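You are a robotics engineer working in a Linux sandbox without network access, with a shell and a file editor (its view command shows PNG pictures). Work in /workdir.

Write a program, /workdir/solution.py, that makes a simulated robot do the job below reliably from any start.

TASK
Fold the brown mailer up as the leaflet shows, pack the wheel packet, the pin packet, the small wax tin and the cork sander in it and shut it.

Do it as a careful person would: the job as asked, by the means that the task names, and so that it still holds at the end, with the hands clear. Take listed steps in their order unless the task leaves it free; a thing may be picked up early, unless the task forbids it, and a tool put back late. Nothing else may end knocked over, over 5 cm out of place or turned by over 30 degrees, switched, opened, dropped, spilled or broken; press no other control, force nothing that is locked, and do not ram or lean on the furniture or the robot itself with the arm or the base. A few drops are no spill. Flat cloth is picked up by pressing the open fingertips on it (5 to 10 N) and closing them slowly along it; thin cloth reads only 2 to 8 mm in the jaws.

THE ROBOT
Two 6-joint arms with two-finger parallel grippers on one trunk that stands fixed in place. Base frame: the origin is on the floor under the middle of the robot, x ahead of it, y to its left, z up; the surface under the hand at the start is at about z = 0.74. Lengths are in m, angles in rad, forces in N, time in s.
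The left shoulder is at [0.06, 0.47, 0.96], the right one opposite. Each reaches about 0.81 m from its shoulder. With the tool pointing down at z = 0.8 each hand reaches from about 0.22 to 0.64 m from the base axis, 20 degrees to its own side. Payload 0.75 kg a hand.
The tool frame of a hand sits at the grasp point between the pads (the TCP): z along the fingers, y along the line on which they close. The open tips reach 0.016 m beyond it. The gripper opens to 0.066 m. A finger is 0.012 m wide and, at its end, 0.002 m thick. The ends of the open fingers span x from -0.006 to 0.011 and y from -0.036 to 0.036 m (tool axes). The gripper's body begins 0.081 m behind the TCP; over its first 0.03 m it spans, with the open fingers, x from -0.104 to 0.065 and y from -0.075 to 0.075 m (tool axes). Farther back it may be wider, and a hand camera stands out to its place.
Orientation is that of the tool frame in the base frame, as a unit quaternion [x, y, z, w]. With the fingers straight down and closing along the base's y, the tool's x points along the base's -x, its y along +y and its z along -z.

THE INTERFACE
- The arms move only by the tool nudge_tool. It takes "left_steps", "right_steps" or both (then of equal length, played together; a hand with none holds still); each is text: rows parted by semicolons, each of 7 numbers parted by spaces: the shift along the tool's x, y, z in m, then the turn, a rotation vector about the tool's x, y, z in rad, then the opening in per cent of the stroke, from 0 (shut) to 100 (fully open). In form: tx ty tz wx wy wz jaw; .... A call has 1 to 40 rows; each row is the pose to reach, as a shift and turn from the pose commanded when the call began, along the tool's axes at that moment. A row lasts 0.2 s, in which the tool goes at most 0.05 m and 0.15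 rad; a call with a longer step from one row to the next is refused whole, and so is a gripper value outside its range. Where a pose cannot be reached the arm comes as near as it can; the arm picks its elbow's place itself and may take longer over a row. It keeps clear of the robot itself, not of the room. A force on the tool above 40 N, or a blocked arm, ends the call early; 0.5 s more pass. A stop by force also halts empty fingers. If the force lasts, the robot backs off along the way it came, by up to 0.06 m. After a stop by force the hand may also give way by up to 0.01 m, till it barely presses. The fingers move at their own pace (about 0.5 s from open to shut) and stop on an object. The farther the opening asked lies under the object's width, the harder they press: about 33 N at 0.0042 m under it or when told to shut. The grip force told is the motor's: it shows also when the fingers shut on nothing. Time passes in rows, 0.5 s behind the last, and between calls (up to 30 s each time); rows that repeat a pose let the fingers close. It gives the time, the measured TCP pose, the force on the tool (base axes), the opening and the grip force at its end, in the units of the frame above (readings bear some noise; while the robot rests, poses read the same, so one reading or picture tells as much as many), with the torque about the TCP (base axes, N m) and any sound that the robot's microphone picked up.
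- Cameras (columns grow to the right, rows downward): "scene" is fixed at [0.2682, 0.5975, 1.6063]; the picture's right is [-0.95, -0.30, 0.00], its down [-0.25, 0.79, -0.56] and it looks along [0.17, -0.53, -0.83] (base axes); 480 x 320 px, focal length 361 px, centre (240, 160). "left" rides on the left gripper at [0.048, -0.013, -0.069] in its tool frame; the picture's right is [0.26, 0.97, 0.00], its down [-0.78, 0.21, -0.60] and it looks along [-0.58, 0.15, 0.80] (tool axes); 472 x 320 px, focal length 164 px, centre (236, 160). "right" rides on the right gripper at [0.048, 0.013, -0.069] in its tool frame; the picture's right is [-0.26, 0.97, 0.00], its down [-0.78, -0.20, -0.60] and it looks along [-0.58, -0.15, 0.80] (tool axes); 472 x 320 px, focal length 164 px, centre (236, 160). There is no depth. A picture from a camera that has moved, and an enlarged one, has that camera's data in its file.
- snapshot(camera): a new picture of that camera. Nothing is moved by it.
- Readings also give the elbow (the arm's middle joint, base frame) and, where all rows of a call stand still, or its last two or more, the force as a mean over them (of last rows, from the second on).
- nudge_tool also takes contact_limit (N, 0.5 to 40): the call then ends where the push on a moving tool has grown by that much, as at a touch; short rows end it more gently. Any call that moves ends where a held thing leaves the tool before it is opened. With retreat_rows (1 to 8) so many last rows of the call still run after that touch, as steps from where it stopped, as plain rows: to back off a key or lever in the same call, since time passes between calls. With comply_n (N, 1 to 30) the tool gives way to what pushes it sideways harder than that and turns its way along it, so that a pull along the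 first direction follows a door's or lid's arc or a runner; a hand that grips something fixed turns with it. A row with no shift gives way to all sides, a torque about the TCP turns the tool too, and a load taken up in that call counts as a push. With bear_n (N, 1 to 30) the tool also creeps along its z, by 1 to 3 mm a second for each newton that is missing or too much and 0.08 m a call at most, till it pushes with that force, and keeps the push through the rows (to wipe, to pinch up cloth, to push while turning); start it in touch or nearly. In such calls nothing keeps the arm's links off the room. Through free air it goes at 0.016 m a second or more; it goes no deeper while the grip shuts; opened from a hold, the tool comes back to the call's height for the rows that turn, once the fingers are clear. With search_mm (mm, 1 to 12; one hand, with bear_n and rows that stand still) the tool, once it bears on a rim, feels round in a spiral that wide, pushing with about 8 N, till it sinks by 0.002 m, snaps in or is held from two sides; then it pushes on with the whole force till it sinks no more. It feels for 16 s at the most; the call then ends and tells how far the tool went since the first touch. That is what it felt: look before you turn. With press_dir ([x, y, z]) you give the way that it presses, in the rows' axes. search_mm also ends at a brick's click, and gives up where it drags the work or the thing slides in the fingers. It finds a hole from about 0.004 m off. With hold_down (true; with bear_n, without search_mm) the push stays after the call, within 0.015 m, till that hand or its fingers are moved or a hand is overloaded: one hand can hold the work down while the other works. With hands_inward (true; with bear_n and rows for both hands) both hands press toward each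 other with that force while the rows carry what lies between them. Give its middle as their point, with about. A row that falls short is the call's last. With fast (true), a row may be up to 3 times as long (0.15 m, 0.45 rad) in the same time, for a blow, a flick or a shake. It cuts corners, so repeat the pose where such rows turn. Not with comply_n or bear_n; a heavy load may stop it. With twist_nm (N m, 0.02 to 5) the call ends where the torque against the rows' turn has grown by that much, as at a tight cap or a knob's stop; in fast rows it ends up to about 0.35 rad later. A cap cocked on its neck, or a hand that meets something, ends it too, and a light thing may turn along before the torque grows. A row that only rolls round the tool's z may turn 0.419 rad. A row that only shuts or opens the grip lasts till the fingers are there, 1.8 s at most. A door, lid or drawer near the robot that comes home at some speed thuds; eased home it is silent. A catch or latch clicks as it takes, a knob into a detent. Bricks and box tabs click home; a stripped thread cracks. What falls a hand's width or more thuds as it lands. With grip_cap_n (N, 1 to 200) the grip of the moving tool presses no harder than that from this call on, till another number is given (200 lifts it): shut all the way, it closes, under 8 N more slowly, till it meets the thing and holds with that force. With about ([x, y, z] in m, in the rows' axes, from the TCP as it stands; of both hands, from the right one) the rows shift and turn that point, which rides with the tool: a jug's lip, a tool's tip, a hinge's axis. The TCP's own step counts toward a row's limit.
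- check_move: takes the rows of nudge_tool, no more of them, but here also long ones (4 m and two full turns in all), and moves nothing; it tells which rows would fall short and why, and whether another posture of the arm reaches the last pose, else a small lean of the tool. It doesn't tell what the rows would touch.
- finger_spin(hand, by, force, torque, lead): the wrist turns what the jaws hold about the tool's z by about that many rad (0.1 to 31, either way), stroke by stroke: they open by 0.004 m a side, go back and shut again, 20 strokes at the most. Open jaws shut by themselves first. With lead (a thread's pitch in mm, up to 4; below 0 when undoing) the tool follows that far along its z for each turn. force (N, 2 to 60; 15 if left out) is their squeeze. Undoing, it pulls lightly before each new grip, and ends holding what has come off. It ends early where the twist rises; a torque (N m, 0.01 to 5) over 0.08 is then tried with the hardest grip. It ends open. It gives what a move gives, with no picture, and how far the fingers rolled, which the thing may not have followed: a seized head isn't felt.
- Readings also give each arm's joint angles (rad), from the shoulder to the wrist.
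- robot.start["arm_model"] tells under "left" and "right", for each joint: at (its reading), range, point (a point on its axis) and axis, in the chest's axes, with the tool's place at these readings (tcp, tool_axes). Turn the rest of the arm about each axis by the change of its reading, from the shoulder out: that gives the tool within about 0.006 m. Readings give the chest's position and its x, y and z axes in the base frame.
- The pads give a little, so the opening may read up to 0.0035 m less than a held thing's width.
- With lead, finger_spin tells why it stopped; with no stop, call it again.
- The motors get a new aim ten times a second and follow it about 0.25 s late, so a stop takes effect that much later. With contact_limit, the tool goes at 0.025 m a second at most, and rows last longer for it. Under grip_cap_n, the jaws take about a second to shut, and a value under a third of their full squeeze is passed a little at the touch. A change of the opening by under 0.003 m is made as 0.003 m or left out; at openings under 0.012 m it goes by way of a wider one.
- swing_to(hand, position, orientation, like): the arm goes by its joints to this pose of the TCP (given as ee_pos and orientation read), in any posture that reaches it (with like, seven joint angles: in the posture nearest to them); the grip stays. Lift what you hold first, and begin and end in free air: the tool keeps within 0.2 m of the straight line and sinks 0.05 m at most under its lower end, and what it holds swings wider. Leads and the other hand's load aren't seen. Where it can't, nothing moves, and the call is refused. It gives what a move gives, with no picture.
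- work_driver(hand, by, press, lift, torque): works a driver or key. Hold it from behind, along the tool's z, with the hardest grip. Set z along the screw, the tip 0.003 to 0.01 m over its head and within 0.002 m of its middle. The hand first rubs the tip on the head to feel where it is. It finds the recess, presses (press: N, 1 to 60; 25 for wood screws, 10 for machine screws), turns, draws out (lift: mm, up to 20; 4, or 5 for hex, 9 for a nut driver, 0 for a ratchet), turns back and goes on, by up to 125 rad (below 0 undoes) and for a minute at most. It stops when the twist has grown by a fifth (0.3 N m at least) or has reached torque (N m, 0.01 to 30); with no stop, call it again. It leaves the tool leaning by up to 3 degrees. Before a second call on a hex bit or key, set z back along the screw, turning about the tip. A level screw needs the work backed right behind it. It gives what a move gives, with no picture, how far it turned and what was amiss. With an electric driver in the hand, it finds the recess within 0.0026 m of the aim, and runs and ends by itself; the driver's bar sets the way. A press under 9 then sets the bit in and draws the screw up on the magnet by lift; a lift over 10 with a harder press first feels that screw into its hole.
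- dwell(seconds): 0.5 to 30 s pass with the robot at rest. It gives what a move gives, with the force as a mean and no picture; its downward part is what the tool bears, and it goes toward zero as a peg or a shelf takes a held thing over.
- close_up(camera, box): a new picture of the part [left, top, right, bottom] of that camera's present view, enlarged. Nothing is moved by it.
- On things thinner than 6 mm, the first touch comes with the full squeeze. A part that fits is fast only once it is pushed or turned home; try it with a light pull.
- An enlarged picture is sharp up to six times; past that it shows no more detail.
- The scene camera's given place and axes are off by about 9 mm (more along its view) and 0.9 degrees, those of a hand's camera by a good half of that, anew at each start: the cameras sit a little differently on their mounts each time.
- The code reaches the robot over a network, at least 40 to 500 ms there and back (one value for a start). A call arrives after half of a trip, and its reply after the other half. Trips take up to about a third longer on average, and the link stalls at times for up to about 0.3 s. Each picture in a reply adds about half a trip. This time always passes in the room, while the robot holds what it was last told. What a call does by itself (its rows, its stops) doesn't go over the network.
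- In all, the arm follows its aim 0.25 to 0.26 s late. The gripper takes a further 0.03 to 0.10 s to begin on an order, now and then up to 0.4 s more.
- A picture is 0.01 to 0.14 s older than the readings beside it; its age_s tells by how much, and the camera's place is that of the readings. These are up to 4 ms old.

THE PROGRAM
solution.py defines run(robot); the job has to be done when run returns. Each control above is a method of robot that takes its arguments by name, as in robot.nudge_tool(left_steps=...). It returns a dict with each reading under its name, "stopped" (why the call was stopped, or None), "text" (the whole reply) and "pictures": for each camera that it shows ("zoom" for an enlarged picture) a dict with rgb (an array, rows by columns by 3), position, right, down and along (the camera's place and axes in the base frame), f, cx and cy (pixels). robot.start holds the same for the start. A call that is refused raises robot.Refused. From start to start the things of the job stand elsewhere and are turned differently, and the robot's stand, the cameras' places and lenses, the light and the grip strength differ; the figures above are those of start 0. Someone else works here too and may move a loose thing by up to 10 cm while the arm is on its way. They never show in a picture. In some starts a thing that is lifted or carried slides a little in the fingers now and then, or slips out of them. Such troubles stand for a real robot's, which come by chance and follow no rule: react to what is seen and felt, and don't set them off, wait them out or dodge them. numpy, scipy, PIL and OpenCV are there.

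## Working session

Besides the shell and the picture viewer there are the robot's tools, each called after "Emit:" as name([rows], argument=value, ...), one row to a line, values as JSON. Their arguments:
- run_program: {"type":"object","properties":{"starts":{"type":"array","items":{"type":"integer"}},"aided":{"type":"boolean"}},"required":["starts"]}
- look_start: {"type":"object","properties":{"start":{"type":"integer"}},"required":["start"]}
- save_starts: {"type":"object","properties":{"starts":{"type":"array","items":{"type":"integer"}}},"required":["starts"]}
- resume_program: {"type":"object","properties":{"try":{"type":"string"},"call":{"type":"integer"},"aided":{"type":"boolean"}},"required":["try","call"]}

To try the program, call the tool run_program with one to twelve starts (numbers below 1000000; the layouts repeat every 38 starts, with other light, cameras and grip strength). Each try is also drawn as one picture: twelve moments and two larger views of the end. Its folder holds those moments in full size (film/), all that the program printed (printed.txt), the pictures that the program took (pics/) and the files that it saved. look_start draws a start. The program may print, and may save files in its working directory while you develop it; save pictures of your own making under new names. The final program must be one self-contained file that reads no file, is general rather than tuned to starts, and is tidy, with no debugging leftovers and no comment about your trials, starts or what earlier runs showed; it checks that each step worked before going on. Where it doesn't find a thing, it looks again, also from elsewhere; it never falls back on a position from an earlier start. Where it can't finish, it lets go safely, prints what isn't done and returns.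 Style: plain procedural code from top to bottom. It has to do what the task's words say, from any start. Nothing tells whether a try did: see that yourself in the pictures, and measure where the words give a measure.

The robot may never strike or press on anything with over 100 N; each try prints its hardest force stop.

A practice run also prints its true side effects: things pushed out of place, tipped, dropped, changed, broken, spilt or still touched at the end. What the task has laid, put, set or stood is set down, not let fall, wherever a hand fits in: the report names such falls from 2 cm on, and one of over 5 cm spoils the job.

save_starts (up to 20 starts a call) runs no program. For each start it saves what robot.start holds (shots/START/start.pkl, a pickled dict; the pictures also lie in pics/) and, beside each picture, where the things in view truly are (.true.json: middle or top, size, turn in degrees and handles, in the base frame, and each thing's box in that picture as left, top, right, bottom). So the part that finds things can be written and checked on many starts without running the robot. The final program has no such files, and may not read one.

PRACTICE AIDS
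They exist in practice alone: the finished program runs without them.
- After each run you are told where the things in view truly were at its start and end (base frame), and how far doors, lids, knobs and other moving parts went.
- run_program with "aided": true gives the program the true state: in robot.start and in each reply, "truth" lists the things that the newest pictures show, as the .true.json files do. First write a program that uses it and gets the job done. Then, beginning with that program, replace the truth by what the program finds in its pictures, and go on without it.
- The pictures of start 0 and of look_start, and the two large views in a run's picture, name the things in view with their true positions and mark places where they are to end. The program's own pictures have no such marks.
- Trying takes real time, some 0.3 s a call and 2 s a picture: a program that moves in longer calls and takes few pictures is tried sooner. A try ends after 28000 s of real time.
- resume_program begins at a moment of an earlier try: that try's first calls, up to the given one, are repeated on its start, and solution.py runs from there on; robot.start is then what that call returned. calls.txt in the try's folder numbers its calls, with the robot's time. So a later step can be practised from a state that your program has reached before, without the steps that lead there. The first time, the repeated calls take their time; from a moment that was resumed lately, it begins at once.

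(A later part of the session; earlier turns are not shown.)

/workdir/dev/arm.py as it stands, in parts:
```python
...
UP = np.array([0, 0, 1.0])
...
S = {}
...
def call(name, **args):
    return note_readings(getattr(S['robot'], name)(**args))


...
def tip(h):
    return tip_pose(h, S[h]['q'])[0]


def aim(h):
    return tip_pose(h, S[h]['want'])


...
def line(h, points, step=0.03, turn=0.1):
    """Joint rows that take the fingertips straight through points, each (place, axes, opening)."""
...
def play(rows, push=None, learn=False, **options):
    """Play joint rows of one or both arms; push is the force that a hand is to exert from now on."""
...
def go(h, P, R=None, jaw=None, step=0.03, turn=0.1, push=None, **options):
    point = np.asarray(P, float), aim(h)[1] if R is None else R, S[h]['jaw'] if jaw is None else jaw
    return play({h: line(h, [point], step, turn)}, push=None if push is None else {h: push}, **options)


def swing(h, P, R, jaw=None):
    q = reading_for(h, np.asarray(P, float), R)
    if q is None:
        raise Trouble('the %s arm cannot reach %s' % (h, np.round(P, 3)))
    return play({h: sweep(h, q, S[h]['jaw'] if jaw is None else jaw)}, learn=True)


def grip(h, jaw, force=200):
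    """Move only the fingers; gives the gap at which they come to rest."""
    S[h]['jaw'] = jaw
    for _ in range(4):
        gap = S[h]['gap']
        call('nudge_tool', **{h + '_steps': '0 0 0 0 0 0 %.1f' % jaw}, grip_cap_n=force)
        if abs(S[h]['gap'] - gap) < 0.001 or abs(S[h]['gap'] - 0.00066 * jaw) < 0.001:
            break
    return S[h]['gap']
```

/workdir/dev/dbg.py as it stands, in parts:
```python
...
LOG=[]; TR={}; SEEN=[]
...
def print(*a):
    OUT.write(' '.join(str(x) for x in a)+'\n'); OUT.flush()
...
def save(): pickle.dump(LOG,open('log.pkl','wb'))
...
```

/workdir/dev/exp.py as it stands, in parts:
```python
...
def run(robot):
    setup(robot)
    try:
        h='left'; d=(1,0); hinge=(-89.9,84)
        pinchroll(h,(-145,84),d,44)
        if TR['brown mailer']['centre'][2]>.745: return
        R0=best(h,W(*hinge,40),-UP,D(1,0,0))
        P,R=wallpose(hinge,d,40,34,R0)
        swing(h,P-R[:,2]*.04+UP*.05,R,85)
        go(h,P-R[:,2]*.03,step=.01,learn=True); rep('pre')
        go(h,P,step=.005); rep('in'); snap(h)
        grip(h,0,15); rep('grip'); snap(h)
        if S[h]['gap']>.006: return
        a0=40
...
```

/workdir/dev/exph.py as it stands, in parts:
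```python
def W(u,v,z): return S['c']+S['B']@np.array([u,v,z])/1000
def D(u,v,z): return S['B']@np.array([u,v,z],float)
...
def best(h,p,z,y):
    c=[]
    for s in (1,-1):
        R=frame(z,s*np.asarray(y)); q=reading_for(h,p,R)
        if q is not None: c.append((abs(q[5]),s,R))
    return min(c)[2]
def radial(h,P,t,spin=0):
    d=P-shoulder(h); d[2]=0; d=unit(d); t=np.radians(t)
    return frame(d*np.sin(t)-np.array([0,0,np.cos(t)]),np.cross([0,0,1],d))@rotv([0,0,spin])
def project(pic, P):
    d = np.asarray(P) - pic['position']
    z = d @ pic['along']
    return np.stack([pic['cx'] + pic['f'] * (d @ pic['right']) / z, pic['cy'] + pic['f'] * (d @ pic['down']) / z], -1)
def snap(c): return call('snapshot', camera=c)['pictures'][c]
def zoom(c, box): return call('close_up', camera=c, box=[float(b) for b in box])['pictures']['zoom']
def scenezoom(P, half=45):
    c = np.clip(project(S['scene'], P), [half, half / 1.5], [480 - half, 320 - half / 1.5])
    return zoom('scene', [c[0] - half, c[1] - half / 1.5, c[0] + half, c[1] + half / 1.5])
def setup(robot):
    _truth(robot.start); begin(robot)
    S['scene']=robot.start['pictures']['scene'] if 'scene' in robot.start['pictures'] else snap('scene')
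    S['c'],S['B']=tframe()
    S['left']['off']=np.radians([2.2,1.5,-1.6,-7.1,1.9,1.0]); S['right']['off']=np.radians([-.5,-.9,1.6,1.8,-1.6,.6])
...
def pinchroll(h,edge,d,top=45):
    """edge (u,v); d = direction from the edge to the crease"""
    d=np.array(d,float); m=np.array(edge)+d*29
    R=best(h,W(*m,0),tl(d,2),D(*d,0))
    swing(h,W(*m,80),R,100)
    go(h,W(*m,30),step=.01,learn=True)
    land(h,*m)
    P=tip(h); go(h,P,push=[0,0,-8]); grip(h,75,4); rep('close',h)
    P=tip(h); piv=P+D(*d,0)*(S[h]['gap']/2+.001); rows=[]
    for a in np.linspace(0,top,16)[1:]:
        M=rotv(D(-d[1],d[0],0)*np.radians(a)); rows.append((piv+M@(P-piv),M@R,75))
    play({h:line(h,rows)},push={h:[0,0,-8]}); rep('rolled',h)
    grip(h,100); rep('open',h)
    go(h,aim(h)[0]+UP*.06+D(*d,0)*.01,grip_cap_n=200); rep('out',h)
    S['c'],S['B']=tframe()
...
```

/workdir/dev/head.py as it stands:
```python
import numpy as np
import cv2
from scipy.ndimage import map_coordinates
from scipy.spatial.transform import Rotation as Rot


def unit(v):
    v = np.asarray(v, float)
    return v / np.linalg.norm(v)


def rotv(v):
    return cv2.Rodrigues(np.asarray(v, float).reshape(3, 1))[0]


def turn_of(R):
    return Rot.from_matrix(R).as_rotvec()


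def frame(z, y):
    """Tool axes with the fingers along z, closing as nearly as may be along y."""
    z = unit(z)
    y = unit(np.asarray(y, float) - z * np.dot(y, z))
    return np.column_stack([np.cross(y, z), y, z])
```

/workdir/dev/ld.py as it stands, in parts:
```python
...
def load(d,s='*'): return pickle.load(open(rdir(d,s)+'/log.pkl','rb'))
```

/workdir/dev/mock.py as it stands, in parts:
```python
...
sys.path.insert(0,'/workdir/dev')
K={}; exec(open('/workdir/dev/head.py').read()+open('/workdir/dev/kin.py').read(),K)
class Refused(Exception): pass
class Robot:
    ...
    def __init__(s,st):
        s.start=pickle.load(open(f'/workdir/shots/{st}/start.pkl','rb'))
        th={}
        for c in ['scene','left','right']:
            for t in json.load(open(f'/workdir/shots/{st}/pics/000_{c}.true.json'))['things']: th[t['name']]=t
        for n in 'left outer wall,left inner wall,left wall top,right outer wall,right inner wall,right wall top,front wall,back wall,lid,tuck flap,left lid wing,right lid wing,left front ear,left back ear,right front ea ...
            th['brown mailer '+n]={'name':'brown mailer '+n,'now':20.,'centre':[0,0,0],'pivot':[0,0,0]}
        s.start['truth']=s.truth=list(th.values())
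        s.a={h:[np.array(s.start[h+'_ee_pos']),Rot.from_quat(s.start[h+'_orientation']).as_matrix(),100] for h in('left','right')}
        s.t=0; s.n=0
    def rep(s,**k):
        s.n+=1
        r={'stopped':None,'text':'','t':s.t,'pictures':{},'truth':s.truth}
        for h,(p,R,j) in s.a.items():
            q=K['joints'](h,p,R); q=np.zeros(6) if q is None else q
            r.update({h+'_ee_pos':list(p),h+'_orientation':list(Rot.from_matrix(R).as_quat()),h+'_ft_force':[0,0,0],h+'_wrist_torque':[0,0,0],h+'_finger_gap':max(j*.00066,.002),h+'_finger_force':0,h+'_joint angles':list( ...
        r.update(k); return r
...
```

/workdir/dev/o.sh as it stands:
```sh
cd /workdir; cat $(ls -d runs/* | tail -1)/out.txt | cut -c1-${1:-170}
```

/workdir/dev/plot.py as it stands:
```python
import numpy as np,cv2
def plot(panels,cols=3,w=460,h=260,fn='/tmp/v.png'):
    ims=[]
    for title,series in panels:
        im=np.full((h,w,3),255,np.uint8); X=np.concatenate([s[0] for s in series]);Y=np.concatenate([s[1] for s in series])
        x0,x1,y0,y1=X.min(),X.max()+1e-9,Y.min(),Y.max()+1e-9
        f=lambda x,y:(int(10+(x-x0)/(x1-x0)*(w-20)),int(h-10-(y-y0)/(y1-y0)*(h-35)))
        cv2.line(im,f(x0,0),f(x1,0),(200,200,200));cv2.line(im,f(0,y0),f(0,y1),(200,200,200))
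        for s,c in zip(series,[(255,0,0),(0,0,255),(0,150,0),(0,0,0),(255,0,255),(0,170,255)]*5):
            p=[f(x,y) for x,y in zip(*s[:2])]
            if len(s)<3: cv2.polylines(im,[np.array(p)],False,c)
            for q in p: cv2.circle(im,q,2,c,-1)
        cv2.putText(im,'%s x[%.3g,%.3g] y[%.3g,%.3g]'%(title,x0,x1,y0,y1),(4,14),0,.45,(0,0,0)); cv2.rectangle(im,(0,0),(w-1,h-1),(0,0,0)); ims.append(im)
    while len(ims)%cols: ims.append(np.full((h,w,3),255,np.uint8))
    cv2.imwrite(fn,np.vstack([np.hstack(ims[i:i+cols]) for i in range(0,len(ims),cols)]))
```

```bash
cd /workdir; dev/o.sh
```

```text
#13 landed -2.5 l [-117.3   83.7   -1.4] F [-3. -3.  8.] g65.7 | box [0. 0. 1.] -84.0 0 
#15 close l [-119.3   82.7   -0.8] F [2. 3. 1.] g49.6 | box [-0. -1.  2.] -84.0 0 
#16 rolled l [-114.1   81.5   16. ] F [-6. -4. 12.] g48.7 | box [-1. -1.  2.] -84.0 0 
#18 open l [-115.6   82.7   20.3] F [-8. -5. 20.] g61.6 | box [1. 1. 2.] -84.0 0 
#19 out l [-100.9   83.2   75.9] F [-1. -0. -3.] g65.5 | box [4. 1. 2.] -83.0 0 
#21 pre l [-139.7   82.6   38.7] F [-2. -4.  2.] g56.6 | box [0. 0. 2.] -83.0 0 
#22 in l [-116.    85.    23.2] F [-3. -6.  8.] g55.9 | box [ 1. -0.  1.] -83.0 0 
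#24 grip l [-115.2   83.7   19.7] F [-1. -4.  3.] g0.1 | box [ 1. -0.  2.] -83.0 0 
#26 at70 l [-101.4   83.7   33.7] F [-0. -1. -4.] g0.1 | box [ 1. -0.  2.] -83.0 0 
#27  open l [-100.8   84.    34.1] F [-1. -1. -4.] g39.2 | box [ 1. -0.  2.] -83.0 0 
#28  free l [-114.7   84.1   20.6] F [1. 2. 1.] g39.2 | box [ 1. -0.  2.] -83.0 0 
#30 at90 l [-91.1  82.7  32.3] F [-3. -4.  0.] g0.8 | box [ 1. -0.  2.] -83.0 0 
#31  open l [-90.4  82.9  32.3] F [-3. -3.  2.] g39.9 | box [ 1. -0.  2.] -83.0 0 
#32  free l [-109.    83.1   27. ] F [1. 2. 1.] g39.9 | box [ 1. -0.  2.] -83.0 0 
#34 at110 l [-79.3  83.4  29.8] F [-5. -5.  1.] g0.0 | box [ 1. -0.  2.] -83.0 0 
#35  open l [-78.9  83.7  30.2] F [-4. -3.  1.] g40.0 | box [ 1. -0.  2.] -83.0 0 
#36  free l [-101.4   84.4   33.1] F [ 3.  5. -3.] g40.0 | box [ 1. -0.  2.] -83.0 0 
#37  later l [-102.3   84.2   35.1] F [ 2.  3. -2.] g40.0 | box [ 1. -0.  2.] -83.0 0 
#40 at125 l [-70.3  82.4  25.8] F [-7. -5.  1.] g0.0 | box [ 1. -0.  2.] -83.0 0 
#41  open l [-70.2  82.5  25.3] F [-6. -5.  2.] g40.0 | box [ 1. -0.  2.] -83.0 0 
#42  free l [-95.6  83.6  35.1] F [ 3.  5. -3.] g40.0 | box [ 1. -0.  2.] -83.0 0 
#44 at140 l [-64.1  82.1  19. ] F [-9. -5.  2.] g0.0 | box [ 1. -0.  2.] -83.0 0 
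#45  open l [-63.4  82.6  18.6] F [-9. -6.  2.] g40.0 | box [ 1. -0.  2.] -83.0 0 
#46  free l [-90.1  84.1  35.5] F [ 4.  5. -3.] g40.0 | box [0. 0. 2.] -83.0 0 
#49 held140 l [-62.6  82.8  18.1] F [-5. -3.  2.] g0.0 | box [0. 0. 2.] -83.0 0 
#50  open l [-62.9  82.9  18.3] F [-2. -1.  3.] g45.9 | box [ 1. -0.  2.] -83.0 0 
#51  free l [-82.6  84.6  36. ] F [ 5.  6. -3.] g46.8 | box [0. 0. 2.] -83.0 0 
#52  later l [-82.9  84.8  39.5] F [ 3.  2. -2.] g46.8 | box [0. 0. 2.] -83.0 0 
#53  later l [-82.2  85.8  42. ] F [ 1.  1. -1.] g46.8 | box [0. 0. 2.] -83.0 0 
#55 at70 l [-100.5   84.4   33.5] F [ 3.  5. -4.] g0.0 | box [0. 0. 2.] -83.0 0 
#56  open l [-101.5   84.7   33.2] F [ 2.  4. -3.] g46.1 | box [0. 0. 2.] -83.0 0 
#57  free l [-96.3  82.7  31.7] F [-3. -4.  1.] g46.1 | box [0. 0. 2.] -83.0 0 
#59 at50 l [-111.4   83.4   24.7] F [1. 2. 2.] g0.0 | box [0. 0. 2.] -83.0 0 
#60  open l [-111.9   82.6   24.2] F [1. 1. 1.] g46.1 | box [0. 0. 2.] -83.0 0 
#61  free l [-97.1  82.1  31. ] F [-2. -5.  0.] g46.1 | box [0. 0. 2.] -83.0 0 
```

```bash
cd /workdir; python3 - <<'E'
s=open('/workdir/dev/exph.py').read()
s=s.replace("P=tip(h); go(h,P,push=[0,0,-8]); grip(h,75,4)","go(h,aim(h)[0]-UP*.001); grip(h,70,4)")
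open('/workdir/dev/exph.py','w').write(s)
s=open('/workdir/dev/exp.py').read()
s=s.replace("(-145,84)","(-141.8,84)").replace("if TR['brown mailer']['centre'][2]>.745: return","if TR['brown mailer']['centre'][2]>.745 or TR['earBL']['now']<10: return")
open('/workdir/dev/exp.py','w').write(s)
E
sed -i 's/rows.append((piv+M@(P-piv),M@R,75))/rows.append((piv+M@(P-piv),M@R,70))/' dev/exph.py
dev/b.sh head.py kin.py arm.py model.py dbg.py exph.py exp.py; python3 dev/mock.py 36
```

```text
ok 36 71 calls 204 s
```

Emit:
run_program(starts=[36], aided=true)

```text
start 36: the program ran to its end; ended at 30 s after 21 calls; force stops 0; side effects: none; picture: runs/020_start36/film.png
truly, at the start (base frame, m): brown mailer middle [0.33, 0.13, 0.741], turned -84.0 degrees; wheel packet middle [0.423, -0.206, 0.765], turned -6.0 degrees; brown mailer inside top [0.334, 0.13, 0.743], turned -84.0 degrees; pin packet middle [0.421, -0.278, 0.765], turned 7.0 degrees; small wax tin middle [0.329, -0.206, 0.765], turned -90.0 degrees; cork sander middle [0.329, -0.278, 0.765], turned -12.0 degrees; goods board middle [0.375, -0.24, 0.748], turned -90.0 degrees; brown mailer right outer wall middle [0.343, 0.008, 0.741], turned to -0.0 degrees (shut 90.0, open 0.0); brown mailer right back ear middle [0.426, 0.024, 0.741], turned to 0.0 degrees (shut 90.0, open 0.0); brown mailer back wall middle [0.416, 0.139, 0.741], turned to -0.0 degrees (shut 90.0, open 0.0); brown mailer right wall top middle [0.346, -0.024, 0.741], turned to 0.0 degrees (shut 90.0, open 0.0); brown mailer right front ear middle [0.258, 0.007, 0.741], turned to -0.0 degrees (shut 90.0, open 0.0); brown mailer front wall middle [0.246, 0.121, 0.741], turned to 0.0 degrees (shut 90.0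, open 0.0); brown mailer right inner wall middle [0.35, -0.056, 0.741], turned to 0.0 degrees (shut 90.0, open 0.0); brown mailer right lid wing middle [0.51, 0.045, 0.741], turned to 0.0 degrees (shut 90.0, open 0.0); brown mailer lid middle [0.499, 0.147, 0.741], turned to -0.0 degrees (shut 90.0, open 0.0)
truly, at the end (base frame, m): brown mailer middle [0.333, 0.126, 0.742], turned -84.0 degrees; wheel packet middle [0.423, -0.206, 0.765], turned -6.0 degrees; brown mailer inside top [0.337, 0.126, 0.743], turned -84.0 degrees; pin packet middle [0.421, -0.278, 0.765], turned 7.0 degrees; small wax tin middle [0.329, -0.206, 0.765], turned -90.0 degrees; cork sander middle [0.329, -0.278, 0.765], turned -12.0 degrees; brown mailer left back ear middle [0.405, 0.248, 0.745], turned to 7.4 degrees (shut 90.0, open 0.0); brown mailer back wall middle [0.418, 0.134, 0.741], turned to -0.0 degrees (shut 90.0, open 0.0); brown mailer left lid wing middle [0.492, 0.246, 0.742], turned to 0.2 degrees (shut 90.0, open 0.0); brown mailer left outer wall middle [0.32, 0.247, 0.742], turned to 0.3 degrees (shut 90.0, open 0.0); brown mailer left wall top middle [0.317, 0.28, 0.742], turned to -0.0 degrees (shut 90.0, open 0.0); brown mailer lid middle [0.502, 0.143, 0.742], turned to 0.0 degrees (shut 90.0, open 0.0); brown mailer left inner wall middle [0.314, 0.311, 0.742], turned to -0.0 degrees (shut 90.0, open 0.0); brown mailer left front ear middle [0.237, 0.231, 0.742], turned to 0.0 degrees (shut 90.0, open 0.0); brown mailer tuck flap middle [0.581, 0.151, 0.742], turned to -0.0 degrees (shut 90.0, open 0.0); brown mailer front wall middle [0.248, 0.117, 0.742], turned to -0.0 degrees (shut 90.0, open 0.0)
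truly, parts that move: brown mailer right outer wall turns from 90 (shut) to 0 (open) degrees: -0 at the start, -0 to -0 on the way, -0 at the end; brown mailer right back ear turns from 90 (shut) to 0 (open) degrees: 0 at the start, 0 to 0 on the way, 0 at the end; brown mailer back wall turns from 90 (shut) to 0 (open) degrees: -0 at the start, -0 to 0.2 on the way, -0 at the end; brown mailer right wall top turns from 90 (shut) to 0 (open) degrees: 0 at the start, 0 to 0 on the way, 0 at the end; brown mailer right front ear turns from 90 (shut) to 0 (open) degrees: -0 at the start, -0 to -0 on the way, -0 at the end; brown mailer front wall turns from 90 (shut) to 0 (open) degrees: 0 at the start, 0 to 0 on the way, -0 at the end; brown mailer right inner wall turns from 90 (shut) to 0 (open) degrees: 0 at the start, 0 to 0 on the way, 0 at the end; brown mailer right lid wing turns from 90 (shut) to 0 (open) degrees: 0 at the start, 0 to 0 on the way, 0 at the end
```

```bash
cd /workdir; dev/o.sh
```

```text
#14 landed -4.0 l [-112.7   83.2   -1.7] F [-4. -6.  8.] g65.7 | box [1. 1. 2.] -84.0 0 
#17 close l [-110.1   85.5   -2. ] F [-2. -5. 11.] g62.4 | box [2. 3. 2.] -84.0 0 
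#18 rolled l [-101.5   82.6   16. ] F [-5. -4.  7.] g46.3 | box [0. 2. 2.] -84.0 0 earBL=7
#20 open l [-104.2   83.9   21.4] F [-6. -3. 18.] g62.3 | box [2. 3. 2.] -84.0 0 earBL=7
#21 out l [-90.2  84.3  81.5] F [-2. -1. -3.] g65.9 | box [4. 3. 2.] -84.0 0 earBL=7
```

```bash
cd /workdir; python3 - <<'E'
s=open('/workdir/dev/exph.py').read()
s=s.replace("grip(h,70,4)","grip(h,60,6); print('grip force',LOG[-1][2][h+'_finger_force'])").replace("M@R,70))","M@R,60))").replace("top,16)","top,30)")
open('/workdir/dev/exph.py','w').write(s)
s=open('/workdir/dev/exp.py').read()
s=s.replace("        pinchroll(h,(-141.8,84),d,44)\n","        for _ in range(4):\n            pinchroll(h,(-144,84),d,44)\n            if TR['earBL']['now']>15: break\n")
open('/workdir/dev/exp.py','w').write(s)
E
dev/b.sh head.py kin.py arm.py model.py dbg.py exph.py exp.py; python3 dev/mock.py 36
```

```text
ok 36 71 calls 206 s
```

Emit:
run_program(starts=[36], aided=true)

```text
start 36: the program ran to its end; ended at 254 s after 85 calls; force stops 0; side effects: none; picture: runs/021_start36/film.png
truly, at the start (base frame, m): brown mailer middle [0.33, 0.13, 0.741], turned -84.0 degrees; wheel packet middle [0.423, -0.206, 0.765], turned -6.0 degrees; brown mailer inside top [0.334, 0.13, 0.743], turned -84.0 degrees; pin packet middle [0.421, -0.278, 0.765], turned 7.0 degrees; small wax tin middle [0.329, -0.206, 0.765], turned -90.0 degrees; cork sander middle [0.329, -0.278, 0.765], turned -12.0 degrees; goods board middle [0.375, -0.24, 0.748], turned -90.0 degrees; brown mailer right outer wall middle [0.343, 0.008, 0.741], turned to -0.0 degrees (shut 90.0, open 0.0); brown mailer right back ear middle [0.426, 0.024, 0.741], turned to 0.0 degrees (shut 90.0, open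 0.0); brown mailer back wall middle [0.416, 0.139, 0.741], turned to -0.0 degrees (shut 90.0, open 0.0); brown mailer right wall top middle [0.346, -0.024, 0.741], turned to 0.0 degrees (shut 90.0, open 0.0); brown mailer right front ear middle [0.258, 0.007, 0.741], turned to -0.0 degrees (shut 90.0, open 0.0); brown mailer front wall middle [0.246, 0.121, 0.741], turned to 0.0 degrees (shut 90.0, open 0.0); brown mailer right inner wall middle [0.35, -0.056, 0.741], turned to 0.0 degrees (shut 90.0, open 0.0); brown mailer right lid wing middle [0.51, 0.045, 0.741], turned to 0.0 degrees (shut 90.0, open 0.0); brown mailer lid middle [0.499, 0.147, 0.741], turned to -0.0 degrees (shut 90.0, open 0.0)
truly, at the end (base frame, m): brown mailer middle [0.343, 0.066, 0.742], turned -84.0 degrees; wheel packet middle [0.423, -0.206, 0.765], turned -6.0 degrees; brown mailer inside top [0.347, 0.066, 0.743], turned -84.0 degrees; pin packet middle [0.421, -0.278, 0.765], turned 7.0 degrees; small wax tin middle [0.329, -0.206, 0.765], turned -90.0 degrees; cork sander middle [0.329, -0.278, 0.765], turned -12.0 degrees; brown mailer left back ear middle [0.415, 0.183, 0.758], turned to 40.5 degrees (shut 90.0, open 0.0); brown mailer left wall top middle [0.326, 0.22, 0.742], turned to -0.0 degrees (shut 90.0, open 0.0); brown mailer left outer wall middle [0.33, 0.187, 0.742], turned to 0.0 degrees (shut 90.0, open 0.0); brown mailer left inner wall middle [0.323, 0.251, 0.742], turned to -0.0 degrees (shut 90.0, open 0.0); brown mailer left lid wing middle [0.501, 0.187, 0.742], turned to 0.4 degrees (shut 90.0, open 0.0); brown mailer back wall middle [0.429, 0.075, 0.742], turned to -0.0 degrees (shut 90.0, open 0.0); brown mailer lid middle [0.512, 0.085, 0.742],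 turned to 0.0 degrees (shut 90.0, open 0.0); brown mailer left front ear middle [0.247, 0.17, 0.742], turned to 0.2 degrees (shut 90.0, open 0.0); brown mailer front wall middle [0.259, 0.056, 0.742], turned to -0.0 degrees (shut 90.0, open 0.0); brown mailer tuck flap middle [0.592, 0.094, 0.742], turned to -0.0 degrees (shut 90.0, open 0.0)
truly, parts that move: brown mailer right outer wall turns from 90 (shut) to 0 (open) degrees: -0 at the start, -0 to -0 on the way, -0 at the end; brown mailer right back ear turns from 90 (shut) to 0 (open) degrees: 0 at the start, 0 to 0 on the way, 0 at the end; brown mailer back wall turns from 90 (shut) to 0 (open) degrees: -0 at the start, -0.5 to 0.2 on the way, -0 at the end; brown mailer right wall top turns from 90 (shut) to 0 (open) degrees: 0 at the start, 0 to 0 on the way, 0 at the end; brown mailer right front ear turns from 90 (shut) to 0 (open) degrees: -0 at the start, -0 to -0 on the way, -0 at the end; brown mailer front wall turns from 90 (shut) to 0 (open) degrees: 0 at the start, 0 to 0 on the way, -0 at the end; brown mailer right inner wall turns from 90 (shut) to 0 (open) degrees: 0 at the start, 0 to 0 on the way, 0 at the end; brown mailer right lid wing turns from 90 (shut) to 0 (open) degrees: 0 at the start, 0 to 0 on the way, 0 at the end
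```

```bash
cd /workdir; dev/o.sh | sed 's/F \[[^]]*\]//'
```

```text
#14 landed -4.0 l [-115.4   83.5   -1.6]  g65.7 | box [0. 1. 2.] -84.0 0 
grip force 6.0
#17 close l [-113.    83.7   -1.7]  g60.3 | box [0. 1. 2.] -84.0 0 
#18 rolled l [-106.6   81.9   13.9]  g40.0 | box [1. 1. 2.] -84.0 0 earBL=12
#20 open l [-109.2   83.8   21.3]  g62.3 | box [6. 2. 2.] -84.0 0 earBL=12
#21 out l [-94.2  81.9  79.9]  g65.9 | box [8. 2. 2.] -84.0 0 earBL=12
#32 landed -4.0 l [-113.2   85.4   -2. ]  g65.7 | box [0. 0. 2.] -84.0 0 earBL=12
grip force 3.6
#35 close l [-113.1   84.9   -1.8]  g59.6 | box [-1. -1.  2.] -84.0 0 earBL=12
#36 rolled l [-107.9   83.3   16.6]  g47.5 | box [ 2. -0.  2.] -84.0 0 earBL=58
#38 open l [-109.2   84.8   21.6]  g63.0 | box [6. 0. 2.] -84.0 0 earBL=25
#39 out l [-94.7  84.8  79.9]  g65.9 | box [8. 0. 2.] -84.0 0 earBL=25
#41 pre l [-140.5   84.9   41. ]  g56.0 | box [0. 0. 2.] -84.0 0 earBL=25
#42 in l [-115.9   84.9   20.8]  g56.0 | box [0. 0. 2.] -84.0 0 earBL=25
#45 grip l [-114.5   86.3   20.6]  g2.2 | box [3. 2. 2.] -84.0 0 earBL=40
#47 at70 l [-102.1   83.1   32. ]  g2.2 | box [ 2. -1.  2.] -83.0 0 earBL=69
#48  open l [-102.    82.7   32.5]  g39.3 | box [ 8. -2.  2.] -84.0 0 earBL=43
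#49  free l [-115.7   82.4   20.2]  g39.2 | box [11. -2.  2.] -84.0 0 earBL=32
#52 at90 l [-87.2  85.1  38.3]  g2.2 | box [6. 1. 2.] -83.0 0 earBL=88
#53  open l [-89.9  82.1  31.6]  g39.3 | box [11. -0.  2.] -83.0 0 earBL=58
#54  free l [-109.3   81.6   25. ]  g39.3 | box [14. -0.  2.] -84.0 0 earBL=42
#57 at110 l [-74.6  83.8  36.7]  g2.2 | box [6. 4. 2.] -83.0 0 earBL=108
#58  open l [-76.5  83.2  31.9]  g39.3 | box [18.  3.  1.] -84.0 0 earBL=71
#59  free l [-102.5   81.5   31.2]  g39.3 | box [22.  2.  2.] -84.0 0 earBL=53
#60  later l [-103.5   81.5   33.1]  g39.3 | box [22.  2.  2.] -84.0 0 earBL=53
move cut short: stopped in row 11 (left hand): the held thing left the tool; the commanded pose is now the measured one
#64 at125 l [-78.3  83.   29.8]  g0.0 | box [50.  5.  2.] -84.0 0 earBL=39
#65  open l [-79.   82.6  30. ]  g40.0 | box [49.  4.  2.] -84.0 0 earBL=40
#66  free l [-93.5  83.7  42.4]  g40.0 | box [49.  4.  2.] -84.0 0 earBL=40
#68 at140 l [-61.5  84.3  28.6]  g0.0 | box [49.  4.  2.] -84.0 0 earBL=40
#69  open l [-61.1  84.7  28.8]  g40.0 | box [49.  4.  2.] -84.0 0 earBL=40
#70  free l [-87.5  84.1  42.4]  g40.0 | box [49.  4.  2.] -84.0 0 earBL=40
#73 held140 l [-60.6  86.2  28.3]  g0.0 | box [49.  4.  2.] -84.0 0 earBL=40
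#74  open l [-60.6  86.1  28.1]  g46.1 | box [49.  4.  2.] -84.0 0 earBL=40
#75  free l [-80.2  83.4  43.2]  g46.1 | box [49.  4.  2.] -84.0 0 earBL=40
#76  later l [-81.   83.4  46.6]  g46.1 | box [49.  4.  2.] -84.0 0 earBL=40
#77  later l [-80.3  84.1  49.2]  g46.1 | box [49.  4.  2.] -84.0 0 earBL=40
#79 at70 l [-98.9  83.6  41. ]  g0.0 | box [49.  4.  2.] -84.0 0 earBL=40
#80  open l [-99.1  84.1  41. ]  g45.8 | box [49.  4.  2.] -84.0 0 earBL=40
#81  free l [-94.1  85.4  40.1]  g45.8 | box [49.  4.  2.] -84.0 0 earBL=40
#83 at50 l [-108.8   84.1   32.9]  g0.0 | box [49.  4.  2.] -84.0 0 earBL=40
#84  open l [-110.2   83.2   32.8]  g45.6 | box [49.  4.  2.] -84.0 0 earBL=40
#85  free l [-93.2  85.2  40.6]  g45.6 | box [49.  4.  2.] -84.0 0 earBL=40
```

```bash
cd /workdir
cat > dev/exp.py <<'E'
def wallpose(hinge,d,a,r,R0,roll=None,off=0):
    """tips at radius r from the crease, wall at angle a; d from edge to crease"""
    ax=D(-d[1],d[0],0); M=rotv(ax*np.radians(a-90)); N=rotv(ax*np.radians(a-90 if roll is None else roll))
    return W(*hinge,1.5-2)+M@(UP*r/1000-D(*d,0)*.0015*(off>0))+N@D(*d,0)*off/1000,N@R0
def run(robot):
    setup(robot)
    try:
        h='left'; d=(1,0); hinge=(-89.9,84)
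        for _ in range(4):
            pinchroll(h,(-146,84),d,44)
            if TR['earBL']['now']>15: break
        if TR['brown mailer']['centre'][2]>.745 or TR['earBL']['now']<10: return
        R0=best(h,W(*hinge,40),-UP,D(1,0,0))
        P,R=wallpose(hinge,d,40,34,R0)
        swing(h,P-R[:,2]*.04+UP*.05,R,85)
        go(h,P-R[:,2]*.03,step=.01,learn=True); rep('pre')
        go(h,P,step=.005); rep('in')
        grip(h,0,15); rep('grip')
        play({h:line(h,[(*wallpose(hinge,d,b,34,R0),0) for b in np.linspace(40,140,12)[1:]])}); rep('at140'); scenezoom(W(-100,60,30),40)
        grip(h,5)
        for a,roll,g in((143,40,10),(146,25,18),(150,10,26),(155,0,32),(162,-5,34),(170,-8,34),(176,-8,34),(180,-8,34),(184,-8,34),(188,-8,34)):
            P,R=wallpose(hinge,d,a,34,R0,roll,g/2)
            go(h,P,R,jaw=g/.66,turn=.06,step=.004); rep('a%d'%a)
            if a in(155,188): scenezoom(W(-100,60,30),40); snap(h)
        for a in (170,150,130,110,90,70):
            P,R=wallpose(hinge,d,a,34,R0,-8,17); go(h,P,R,step=.005); rep('back%d'%a)
        go(h,aim(h)[0]+UP*.05); rep('up'); call('dwell',seconds=30); rep('later'); scenezoom(W(-100,60,30),40)
    finally:
        save()
E
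dev/b.sh head.py kin.py arm.py model.py dbg.py exph.py exp.py; python3 dev/mock.py 36
```

```text
ok 36 52 calls 96 s
```

Emit:
run_program(starts=[36], aided=true)

```text
start 36: the program ran to its end; ended at 105 s after 52 calls; force stops 0; side effects: none; picture: runs/022_start36/film.png
truly, at the start (base frame, m): brown mailer middle [0.33, 0.13, 0.741], turned -84.0 degrees; wheel packet middle [0.423, -0.206, 0.765], turned -6.0 degrees; brown mailer inside top [0.334, 0.13, 0.743], turned -84.0 degrees; pin packet middle [0.421, -0.278, 0.765], turned 7.0 degrees; small wax tin middle [0.329, -0.206, 0.765], turned -90.0 degrees; cork sander middle [0.329, -0.278, 0.765], turned -12.0 degrees; goods board middle [0.375, -0.24, 0.748], turned -90.0 degrees; brown mailer right outer wall middle [0.343, 0.008, 0.741], turned to -0.0 degrees (shut 90.0, open 0.0); brown mailer right back ear middle [0.426, 0.024, 0.741], turned to 0.0 degrees (shut 90.0, open 0.0); brown mailer back wall middle [0.416, 0.139, 0.741], turned to -0.0 degrees (shut 90.0, open 0.0); brown mailer right wall top middle [0.346, -0.024, 0.741], turned to 0.0 degrees (shut 90.0, open 0.0); brown mailer right front ear middle [0.258, 0.007, 0.741], turned to -0.0 degrees (shut 90.0, open 0.0); brown mailer front wall middle [0.246, 0.121, 0.741], turned to 0.0 degrees (shut 90.0, open 0.0); brown mailer right inner wall middle [0.35, -0.056, 0.741], turned to 0.0 degrees (shut 90.0, open 0.0); brown mailer right lid wing middle [0.51, 0.045, 0.741], turned to 0.0 degrees (shut 90.0, open 0.0); brown mailer lid middle [0.499, 0.147, 0.741], turned to -0.0 degrees (shut 90.0, open 0.0)
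truly, at the end (base frame, m): brown mailer middle [0.338, 0.106, 0.741], turned -85.0 degrees; wheel packet middle [0.423, -0.206, 0.765], turned -6.0 degrees; brown mailer inside top [0.342, 0.106, 0.743], turned -85.0 degrees; pin packet middle [0.421, -0.278, 0.765], turned 7.0 degrees; small wax tin middle [0.329, -0.206, 0.765], turned -90.0 degrees; cork sander middle [0.329, -0.278, 0.765], turned -12.0 degrees; brown mailer left back ear middle [0.414, 0.202, 0.766], turned to 91.7 degrees (shut 90.0, open 0.0); brown mailer left outer wall middle [0.327, 0.228, 0.742], turned to 0.0 degrees (shut 90.0, open 0.0); brown mailer left lid wing middle [0.499, 0.224, 0.742], turned to 0.3 degrees (shut 90.0, open 0.0); brown mailer left wall top middle [0.324, 0.26, 0.742], turned to -0.0 degrees (shut 90.0, open 0.0); brown mailer back wall middle [0.424, 0.113, 0.741], turned to -0.0 degrees (shut 90.0, open 0.0); brown mailer left inner wall middle [0.322, 0.291, 0.742], turned to -0.0 degrees (shut 90.0, open 0.0); brown mailer lid middle [0.507, 0.121, 0.741], turned to 0.0 degrees (shut 90.0, open 0.0); brown mailer left front ear middle [0.244, 0.212, 0.742], turned to 0.0 degrees (shut 90.0, open 0.0); brown mailer front wall middle [0.254, 0.098, 0.741], turned to -0.0 degrees (shut 90.0, open 0.0); brown mailer tuck flap middle [0.587, 0.128, 0.742], turned to 0.0 degrees (shut 90.0, open 0.0)
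truly, parts that move: brown mailer right outer wall turns from 90 (shut) to 0 (open) degrees: -0 at the start, -0 to -0 on the way, -0 at the end; brown mailer right back ear turns from 90 (shut) to 0 (open) degrees: 0 at the start, 0 to 0.3 on the way, 0.3 at the end; brown mailer back wall turns from 90 (shut) to 0 (open) degrees: -0 at the start, -0 to 0.1 on the way, -0 at the end; brown mailer right wall top turns from 90 (shut) to 0 (open) degrees: 0 at the start, 0 to 0 on the way, 0 at the end; brown mailer right front ear turns from 90 (shut) to 0 (open) degrees: -0 at the start, -0 to -0 on the way, -0 at the end; brown mailer front wall turns from 90 (shut) to 0 (open) degrees: 0 at the start, 0 to 0 on the way, -0 at the end; brown mailer right inner wall turns from 90 (shut) to 0 (open) degrees: 0 at the start, 0 to 0 on the way, 0 at the end; brown mailer right lid wing turns from 90 (shut) to 0 (open) degrees: 0 at the start, 0 to 0.2 on the way, 0.2 at the end
```

```bash
cd /workdir; dev/o.sh
```

```text
#14 landed -4.0 l [-116.5   84.7   -1.6] F [-2. -1.  8.] g65.7 | box [0. 0. 2.] -84.0 0 
grip force 3.7
#17 close l [-114.    85.3   -1.9] F [-1. -3. 12.] g59.6 | box [0. 1. 2.] -84.0 0 
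#18 rolled l [-109.    84.4   17.2] F [-9. -5. 12.] g49.0 | box [2. 2. 2.] -84.0 0 earBL=45
#20 open l [-109.2   86.1   21.3] F [-6. -3. 18.] g62.4 | box [6. 3. 2.] -84.0 0 earBL=17
#21 out l [-94.8  84.1  79.5] F [-1. -0. -3.] g65.9 | box [8. 2. 2.] -84.0 0 earBL=17
#23 pre l [-139.2   84.6   40.7] F [-1. -5.  3.] g56.0 | box [0. 0. 2.] -84.0 0 earBL=17
#24 in l [-115.4   83.4   20.7] F [-1. -5.  3.] g56.0 | box [0. 0. 2.] -84.0 0 earBL=17
#26 grip l [-114.8   84.    19.7] F [-1. -3.  4.] g2.9 | box [7. 0. 2.] -84.0 0 earBL=35
#27 at140 l [-64.2  83.   21. ] F [-8. -7.  4.] g2.2 | box [2. 3. 2.] -83.0 0 earBL=140
#30 a143 l [-58.1  83.7  19.7] F [ 8.  6. -3.] g10.2 | box [10.  3.  2.] -84.0 0 earBL=132
#31 a146 l [-53.3  84.1  18.4] F [ 7.  6. -2.] g18.3 | box [11.  4.  2.] -85.0 0 earBL=131
#32 a150 l [-47.1  83.5  17. ] F [ 6.  5. -2.] g26.5 | box [13.  4.  2.] -85.0 0 earBL=134
#33 a155 l [-42.7  83.6  16.9] F [ 4.  5. -2.] g32.5 | box [14.  4.  1.] -85.0 0 earBL=137
#36 a162 l [-39.9  83.9  14.5] F [ 5.  5. -1.] g32.3 | box [14.  4.  2.] -85.0 0 earBL=147
#37 a170 l [-38.   83.9  11.7] F [ 5.  3. -2.] g32.3 | box [14.  4.  1.] -85.0 0 earBL=157
#38 a176 l [-39.5  83.5   5.1] F [ 0. -2.  6.] g34.4 | box [12.  4.  2.] -85.0 0 earBL=172
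#39 a180 l [-38.8  83.9   5.1] F [-1. -1. 10.] g35.4 | box [12.  4.  2.] -85.0 0 earBL=172
#40 a184 l [-38.9  84.1   4.8] F [-4. -5. 14.] g35.6 | box [12.  4.  2.] -85.0 0 earBL=172
#41 a188 l [-38.8  84.1   4.8] F [-4. -2. 16.] g35.6 | box [12.  4.  2.] -85.0 0 earBL=172
#44 back170 l [-39.5  84.5  10.5] F [ 4.  5. -3.] g35.1 | box [14.  5.  1.] -85.0 0 earBL=159
#45 back150 l [-44.1  84.   20.6] F [ 3.  4. -3.] g35.1 | box [17.  4.  2.] -85.0 0 earBL=126
#46 back130 l [-52.9  84.   29.5] F [ 5.  5. -3.] g35.1 | box [17.  3.  2.] -85.0 0 earBL=100
#47 back110 l [-62.   83.8  34.1] F [ 4.  5. -3.] g35.1 | box [17.  3.  2.] -85.0 0 earBL=100
#48 back90 l [-73.3  82.2  36.1] F [ 4.  5. -3.] g35.1 | box [17.  3.  2.] -85.0 0 earBL=100
#49 back70 l [-85.4  83.9  33.1] F [ 4.  5. -1.] g35.1 | box [17.  3.  2.] -85.0 0 earBL=93
#50 up l [-88.3  84.1  81.6] F [-2.  0. -3.] g35.1 | box [16.  3.  1.] -85.0 0 earBL=92
#51 later l [-86.1  86.8  88.7] F [ 1.  1. -2.] g35.1 | box [16.  3.  1.] -85.0 0 earBL=92
```

```bash
cd /workdir
cat > /tmp/lay.py <<'E'
import json,pickle,numpy as np,cv2
exec(open('/workdir/dev/head.py').read()+open('/workdir/dev/model.py').read())
tiles=[]
for st in range(38):
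    s=pickle.load(open(f'/workdir/shots/{st}/start.pkl','rb')); pic=s['pictures']['scene']
    th={t['name']:t for c in('scene','left','right') for t in json.load(open(f'/workdir/shots/{st}/pics/000_{c}.true.json'))['things']}
    k=170; xs=np.arange(.95,.1,-1/k); ys=np.arange(.8,-.45,-1/k)
    X,Y=np.meshgrid(xs,ys,indexing='ij'); d=np.stack([X,Y,0*X+.74],-1)-pic['position']; z=d@pic['along']
    im=cv2.remap(np.asarray(pic['rgb']),(pic['cx']+pic['f']*(d@pic['right'])/z).astype('f4'),(pic['cy']+pic['f']*(d@pic['down'])/z).astype('f4'),1)
    px=lambda x,y:(int((.8-y)*k),int((.95-x)*k))
    cv2.circle(im,px(.06,.47),int(.6*k),(255,255,0),1); cv2.circle(im,px(.06,-.47),int(.72*k),(255,0,255),1)
    m=th['brown mailer']; b=th.get('goods board')
    cv2.putText(im,'%d'%st,(2,12),0,.45,(255,255,255),1)
    tiles.append(im)
tiles+=[tiles[0]*0]*4
cv2.imwrite('/tmp/v.png',np.vstack([np.hstack(tiles[i:i+7]) for i in range(0,42,7)])[...,::-1])
E
python3 /tmp/lay.py
```

```text
(no output)
```

View /tmp/v.png

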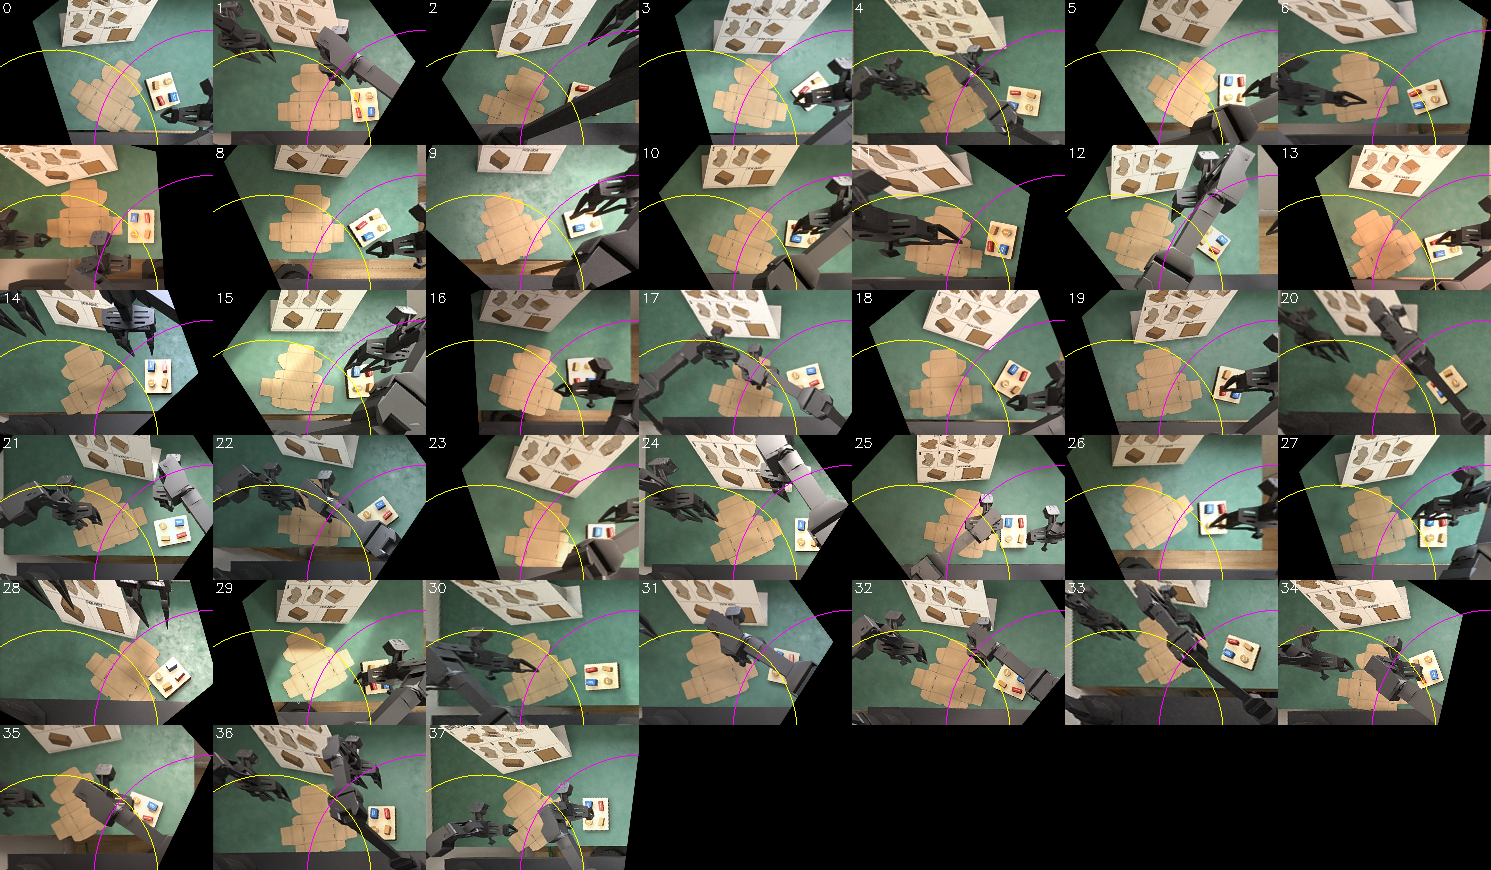

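```bash
cd /workdir
cat > dev/exp.py <<'E'
def run(robot):
    setup(robot)
    try:
        h='left'; cam=S['scene']; print(cam['position'],cam['along'])
        swing('right',np.array([.35,-.35,.9]),radial('right',np.array([.35,-.35,.9]),0))
        P=np.array([.47,.12,.90]); v=unit(P-cam['position']); z=unit(np.cross(v,np.cross([.5,-.8,0],v))); s=np.cross(v,z)
        for y,jaw in ((s,100),(s,0),(v,100)):
            R=best(h,P,z,y); swing(h,P,R,jaw); grip(h,jaw); scenezoom(P-z*.1,75)
    finally:
        save()
E
dev/b.sh head.py kin.py arm.py model.py dbg.py exph.py exp.py; python3 dev/mock.py 36; python3 - <<'E'
import json,numpy as np
for st in range(38):
    th={t['name']:t for c in('scene','left','right') for t in json.load(open(f'/workdir/shots/{st}/pics/000_{c}.true.json'))['things']}
    m=th['brown mailer']; G=np.array([th[n]['centre'] for n in('wheel packet','pin packet','small wax tin','cork sander')]); b=th.get('goods board')
    if b:
        a=np.radians(b['yaw']); C=np.array([[sx*.095,sy*.075] for sx in(1,-1) for sy in(1,-1)]); 
        C=np.array([[sx*b['size'][0]/2,sy*b['size'][1]/2] for sx in(1,-1) for sy in(1,-1)])@np.array([[np.cos(a),np.sin(a)],[-np.sin(a),np.cos(a)]])+b['centre'][:2]; k=C[:,1].argmax()
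    print(st,'m %.2f %.2f %d'%(*m['centre'][:2],m['yaw']),'b %.2f %.2f'%tuple(G.mean(0)[:2]),'top %.2f %.2f'%tuple(C[k]) if b else '',end=' | ' if st%3<2 else '\n')
E
```

```text
call 5 left {'limit'} [0.479 0.167 0.918] [ 0.62  0.39  2.22  3.13  0.84 -0.85]
call 6 left {'limit'} [0.479 0.167 0.918] [ 0.62  0.39  2.22  3.13  0.84 -0.85]
call 8 left {'limit'} [0.479 0.162 0.907] [ 0.63  0.42  2.21  3.12  0.85 -0.85]
call 9 left {'limit'} [0.479 0.162 0.907] [ 0.63  0.42  2.21  3.12  0.85 -0.85]
call 11 left {'limit'} [0.477 0.167 0.901] [0.62 0.42 2.22 3.12 0.85 0.72]
call 12 left {'limit'} [0.477 0.167 0.901] [0.62 0.42 2.22 3.12 0.85 0.72]
ok 36 13 calls 17 s
0 m 0.33 0.18 -122 b 0.41 -0.14 top 0.48 -0.04 | 1 m 0.31 0.21 -89 b 0.34 -0.08 top 0.43 0.00 | 2 m 0.26 0.29 -111 b 0.35 -0.10 top 0.30 0.01
3 m 0.34 0.14 -102 b 0.42 -0.21 top 0.43 -0.09 | 4 m 0.31 0.19 -65 b 0.37 -0.21 top 0.31 -0.11 | 5 m 0.37 0.11 -123 b 0.43 -0.18 top 0.33 -0.10
6 m 0.37 0.28 -81 b 0.39 -0.11 top 0.42 0.00 | 7 m 0.47 0.29 -88 b 0.48 -0.04 top 0.57 0.03 | 8 m 0.44 0.24 -92 b 0.47 -0.11 top 0.48 0.01
9 m 0.40 0.29 -67 b 0.51 -0.10  | 10 m 0.29 0.19 -110 b 0.41 -0.14 top 0.34 -0.04 | 11 m 0.31 0.22 -97 b 0.39 -0.11 top 0.31 -0.02
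12 m 0.33 0.33 -108 b 0.39 -0.05 top 0.38 0.07 | 13 m 0.31 0.16 -60 b 0.37 -0.16  | 14 m 0.35 0.22 -63 b 0.43 -0.14 top 0.52 -0.07
15 m 0.37 0.31 -96 b 0.43 -0.06 top 0.51 0.03 | 16 m 0.34 0.22 -107 b 0.44 -0.10 top 0.53 -0.02 | 17 m 0.29 0.19 -106 b 0.41 -0.16 
18 m 0.32 0.23 -85 b 0.42 -0.16 top 0.37 -0.04 | 19 m 0.33 0.24 -80 b 0.39 -0.12 top 0.31 -0.03 | 20 m 0.31 0.19 -121 b 0.40 -0.21 top 0.40 -0.09
21 m 0.40 0.16 -70 b 0.37 -0.20 top 0.43 -0.09 | 22 m 0.41 0.22 -93 b 0.46 -0.16 top 0.46 -0.04 | 23 m 0.28 0.13 -97 b 0.32 -0.20 
24 m 0.34 0.18 -66 b 0.38 -0.19 top 0.47 -0.12 | 25 m 0.35 0.16 -100 b 0.38 -0.14 top 0.47 -0.07 | 26 m 0.45 0.26 -56 b 0.47 -0.05 top 0.56 0.03
27 m 0.35 0.22 -76 b 0.38 -0.09 top 0.47 -0.01 | 28 m 0.34 0.08 -127 b 0.36 -0.20 top 0.36 -0.08 | 29 m 0.40 0.17 -62 b 0.38 -0.16 top 0.46 -0.07
30 m 0.39 0.14 -68 b 0.40 -0.24 top 0.47 -0.14 | 31 m 0.35 0.29 -70 b 0.42 -0.09 top 0.35 0.01 | 32 m 0.33 0.23 -106 b 0.36 -0.15 top 0.33 -0.04
33 m 0.46 0.19 -58 b 0.49 -0.21 top 0.44 -0.10 | 34 m 0.29 0.22 -97 b 0.41 -0.08 top 0.48 0.02 | 35 m 0.40 0.26 -61 b 0.42 -0.06 top 0.39 0.05
36 m 0.33 0.13 -84 b 0.38 -0.24 top 0.47 -0.16 | 37 m 0.37 0.14 -51 b 0.43 -0.19  | 
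```

```bash
cd /workdir; sed -i 's/np.cross(\[.5,-.8,0\],v)/np.cross([.1,-1,-.3],v)/' dev/exp.py; sed -i 's/P=np.array(\[.47,.12,.90\])/P=np.array([.47,.05,.90])/' dev/exp.py
dev/b.sh head.py kin.py arm.py model.py dbg.py exph.py exp.py; python3 dev/mock.py 36;  python3 -c "
import pickle;s=pickle.load(open('shots/36/start.pkl','rb'))['pictures']['scene'];print(s['position'],s['along'])"
```

```text
ok 36 13 calls 14 s
[-0.3394 -0.9994  1.9558] [ 0.4158  0.6271 -0.6587]
```

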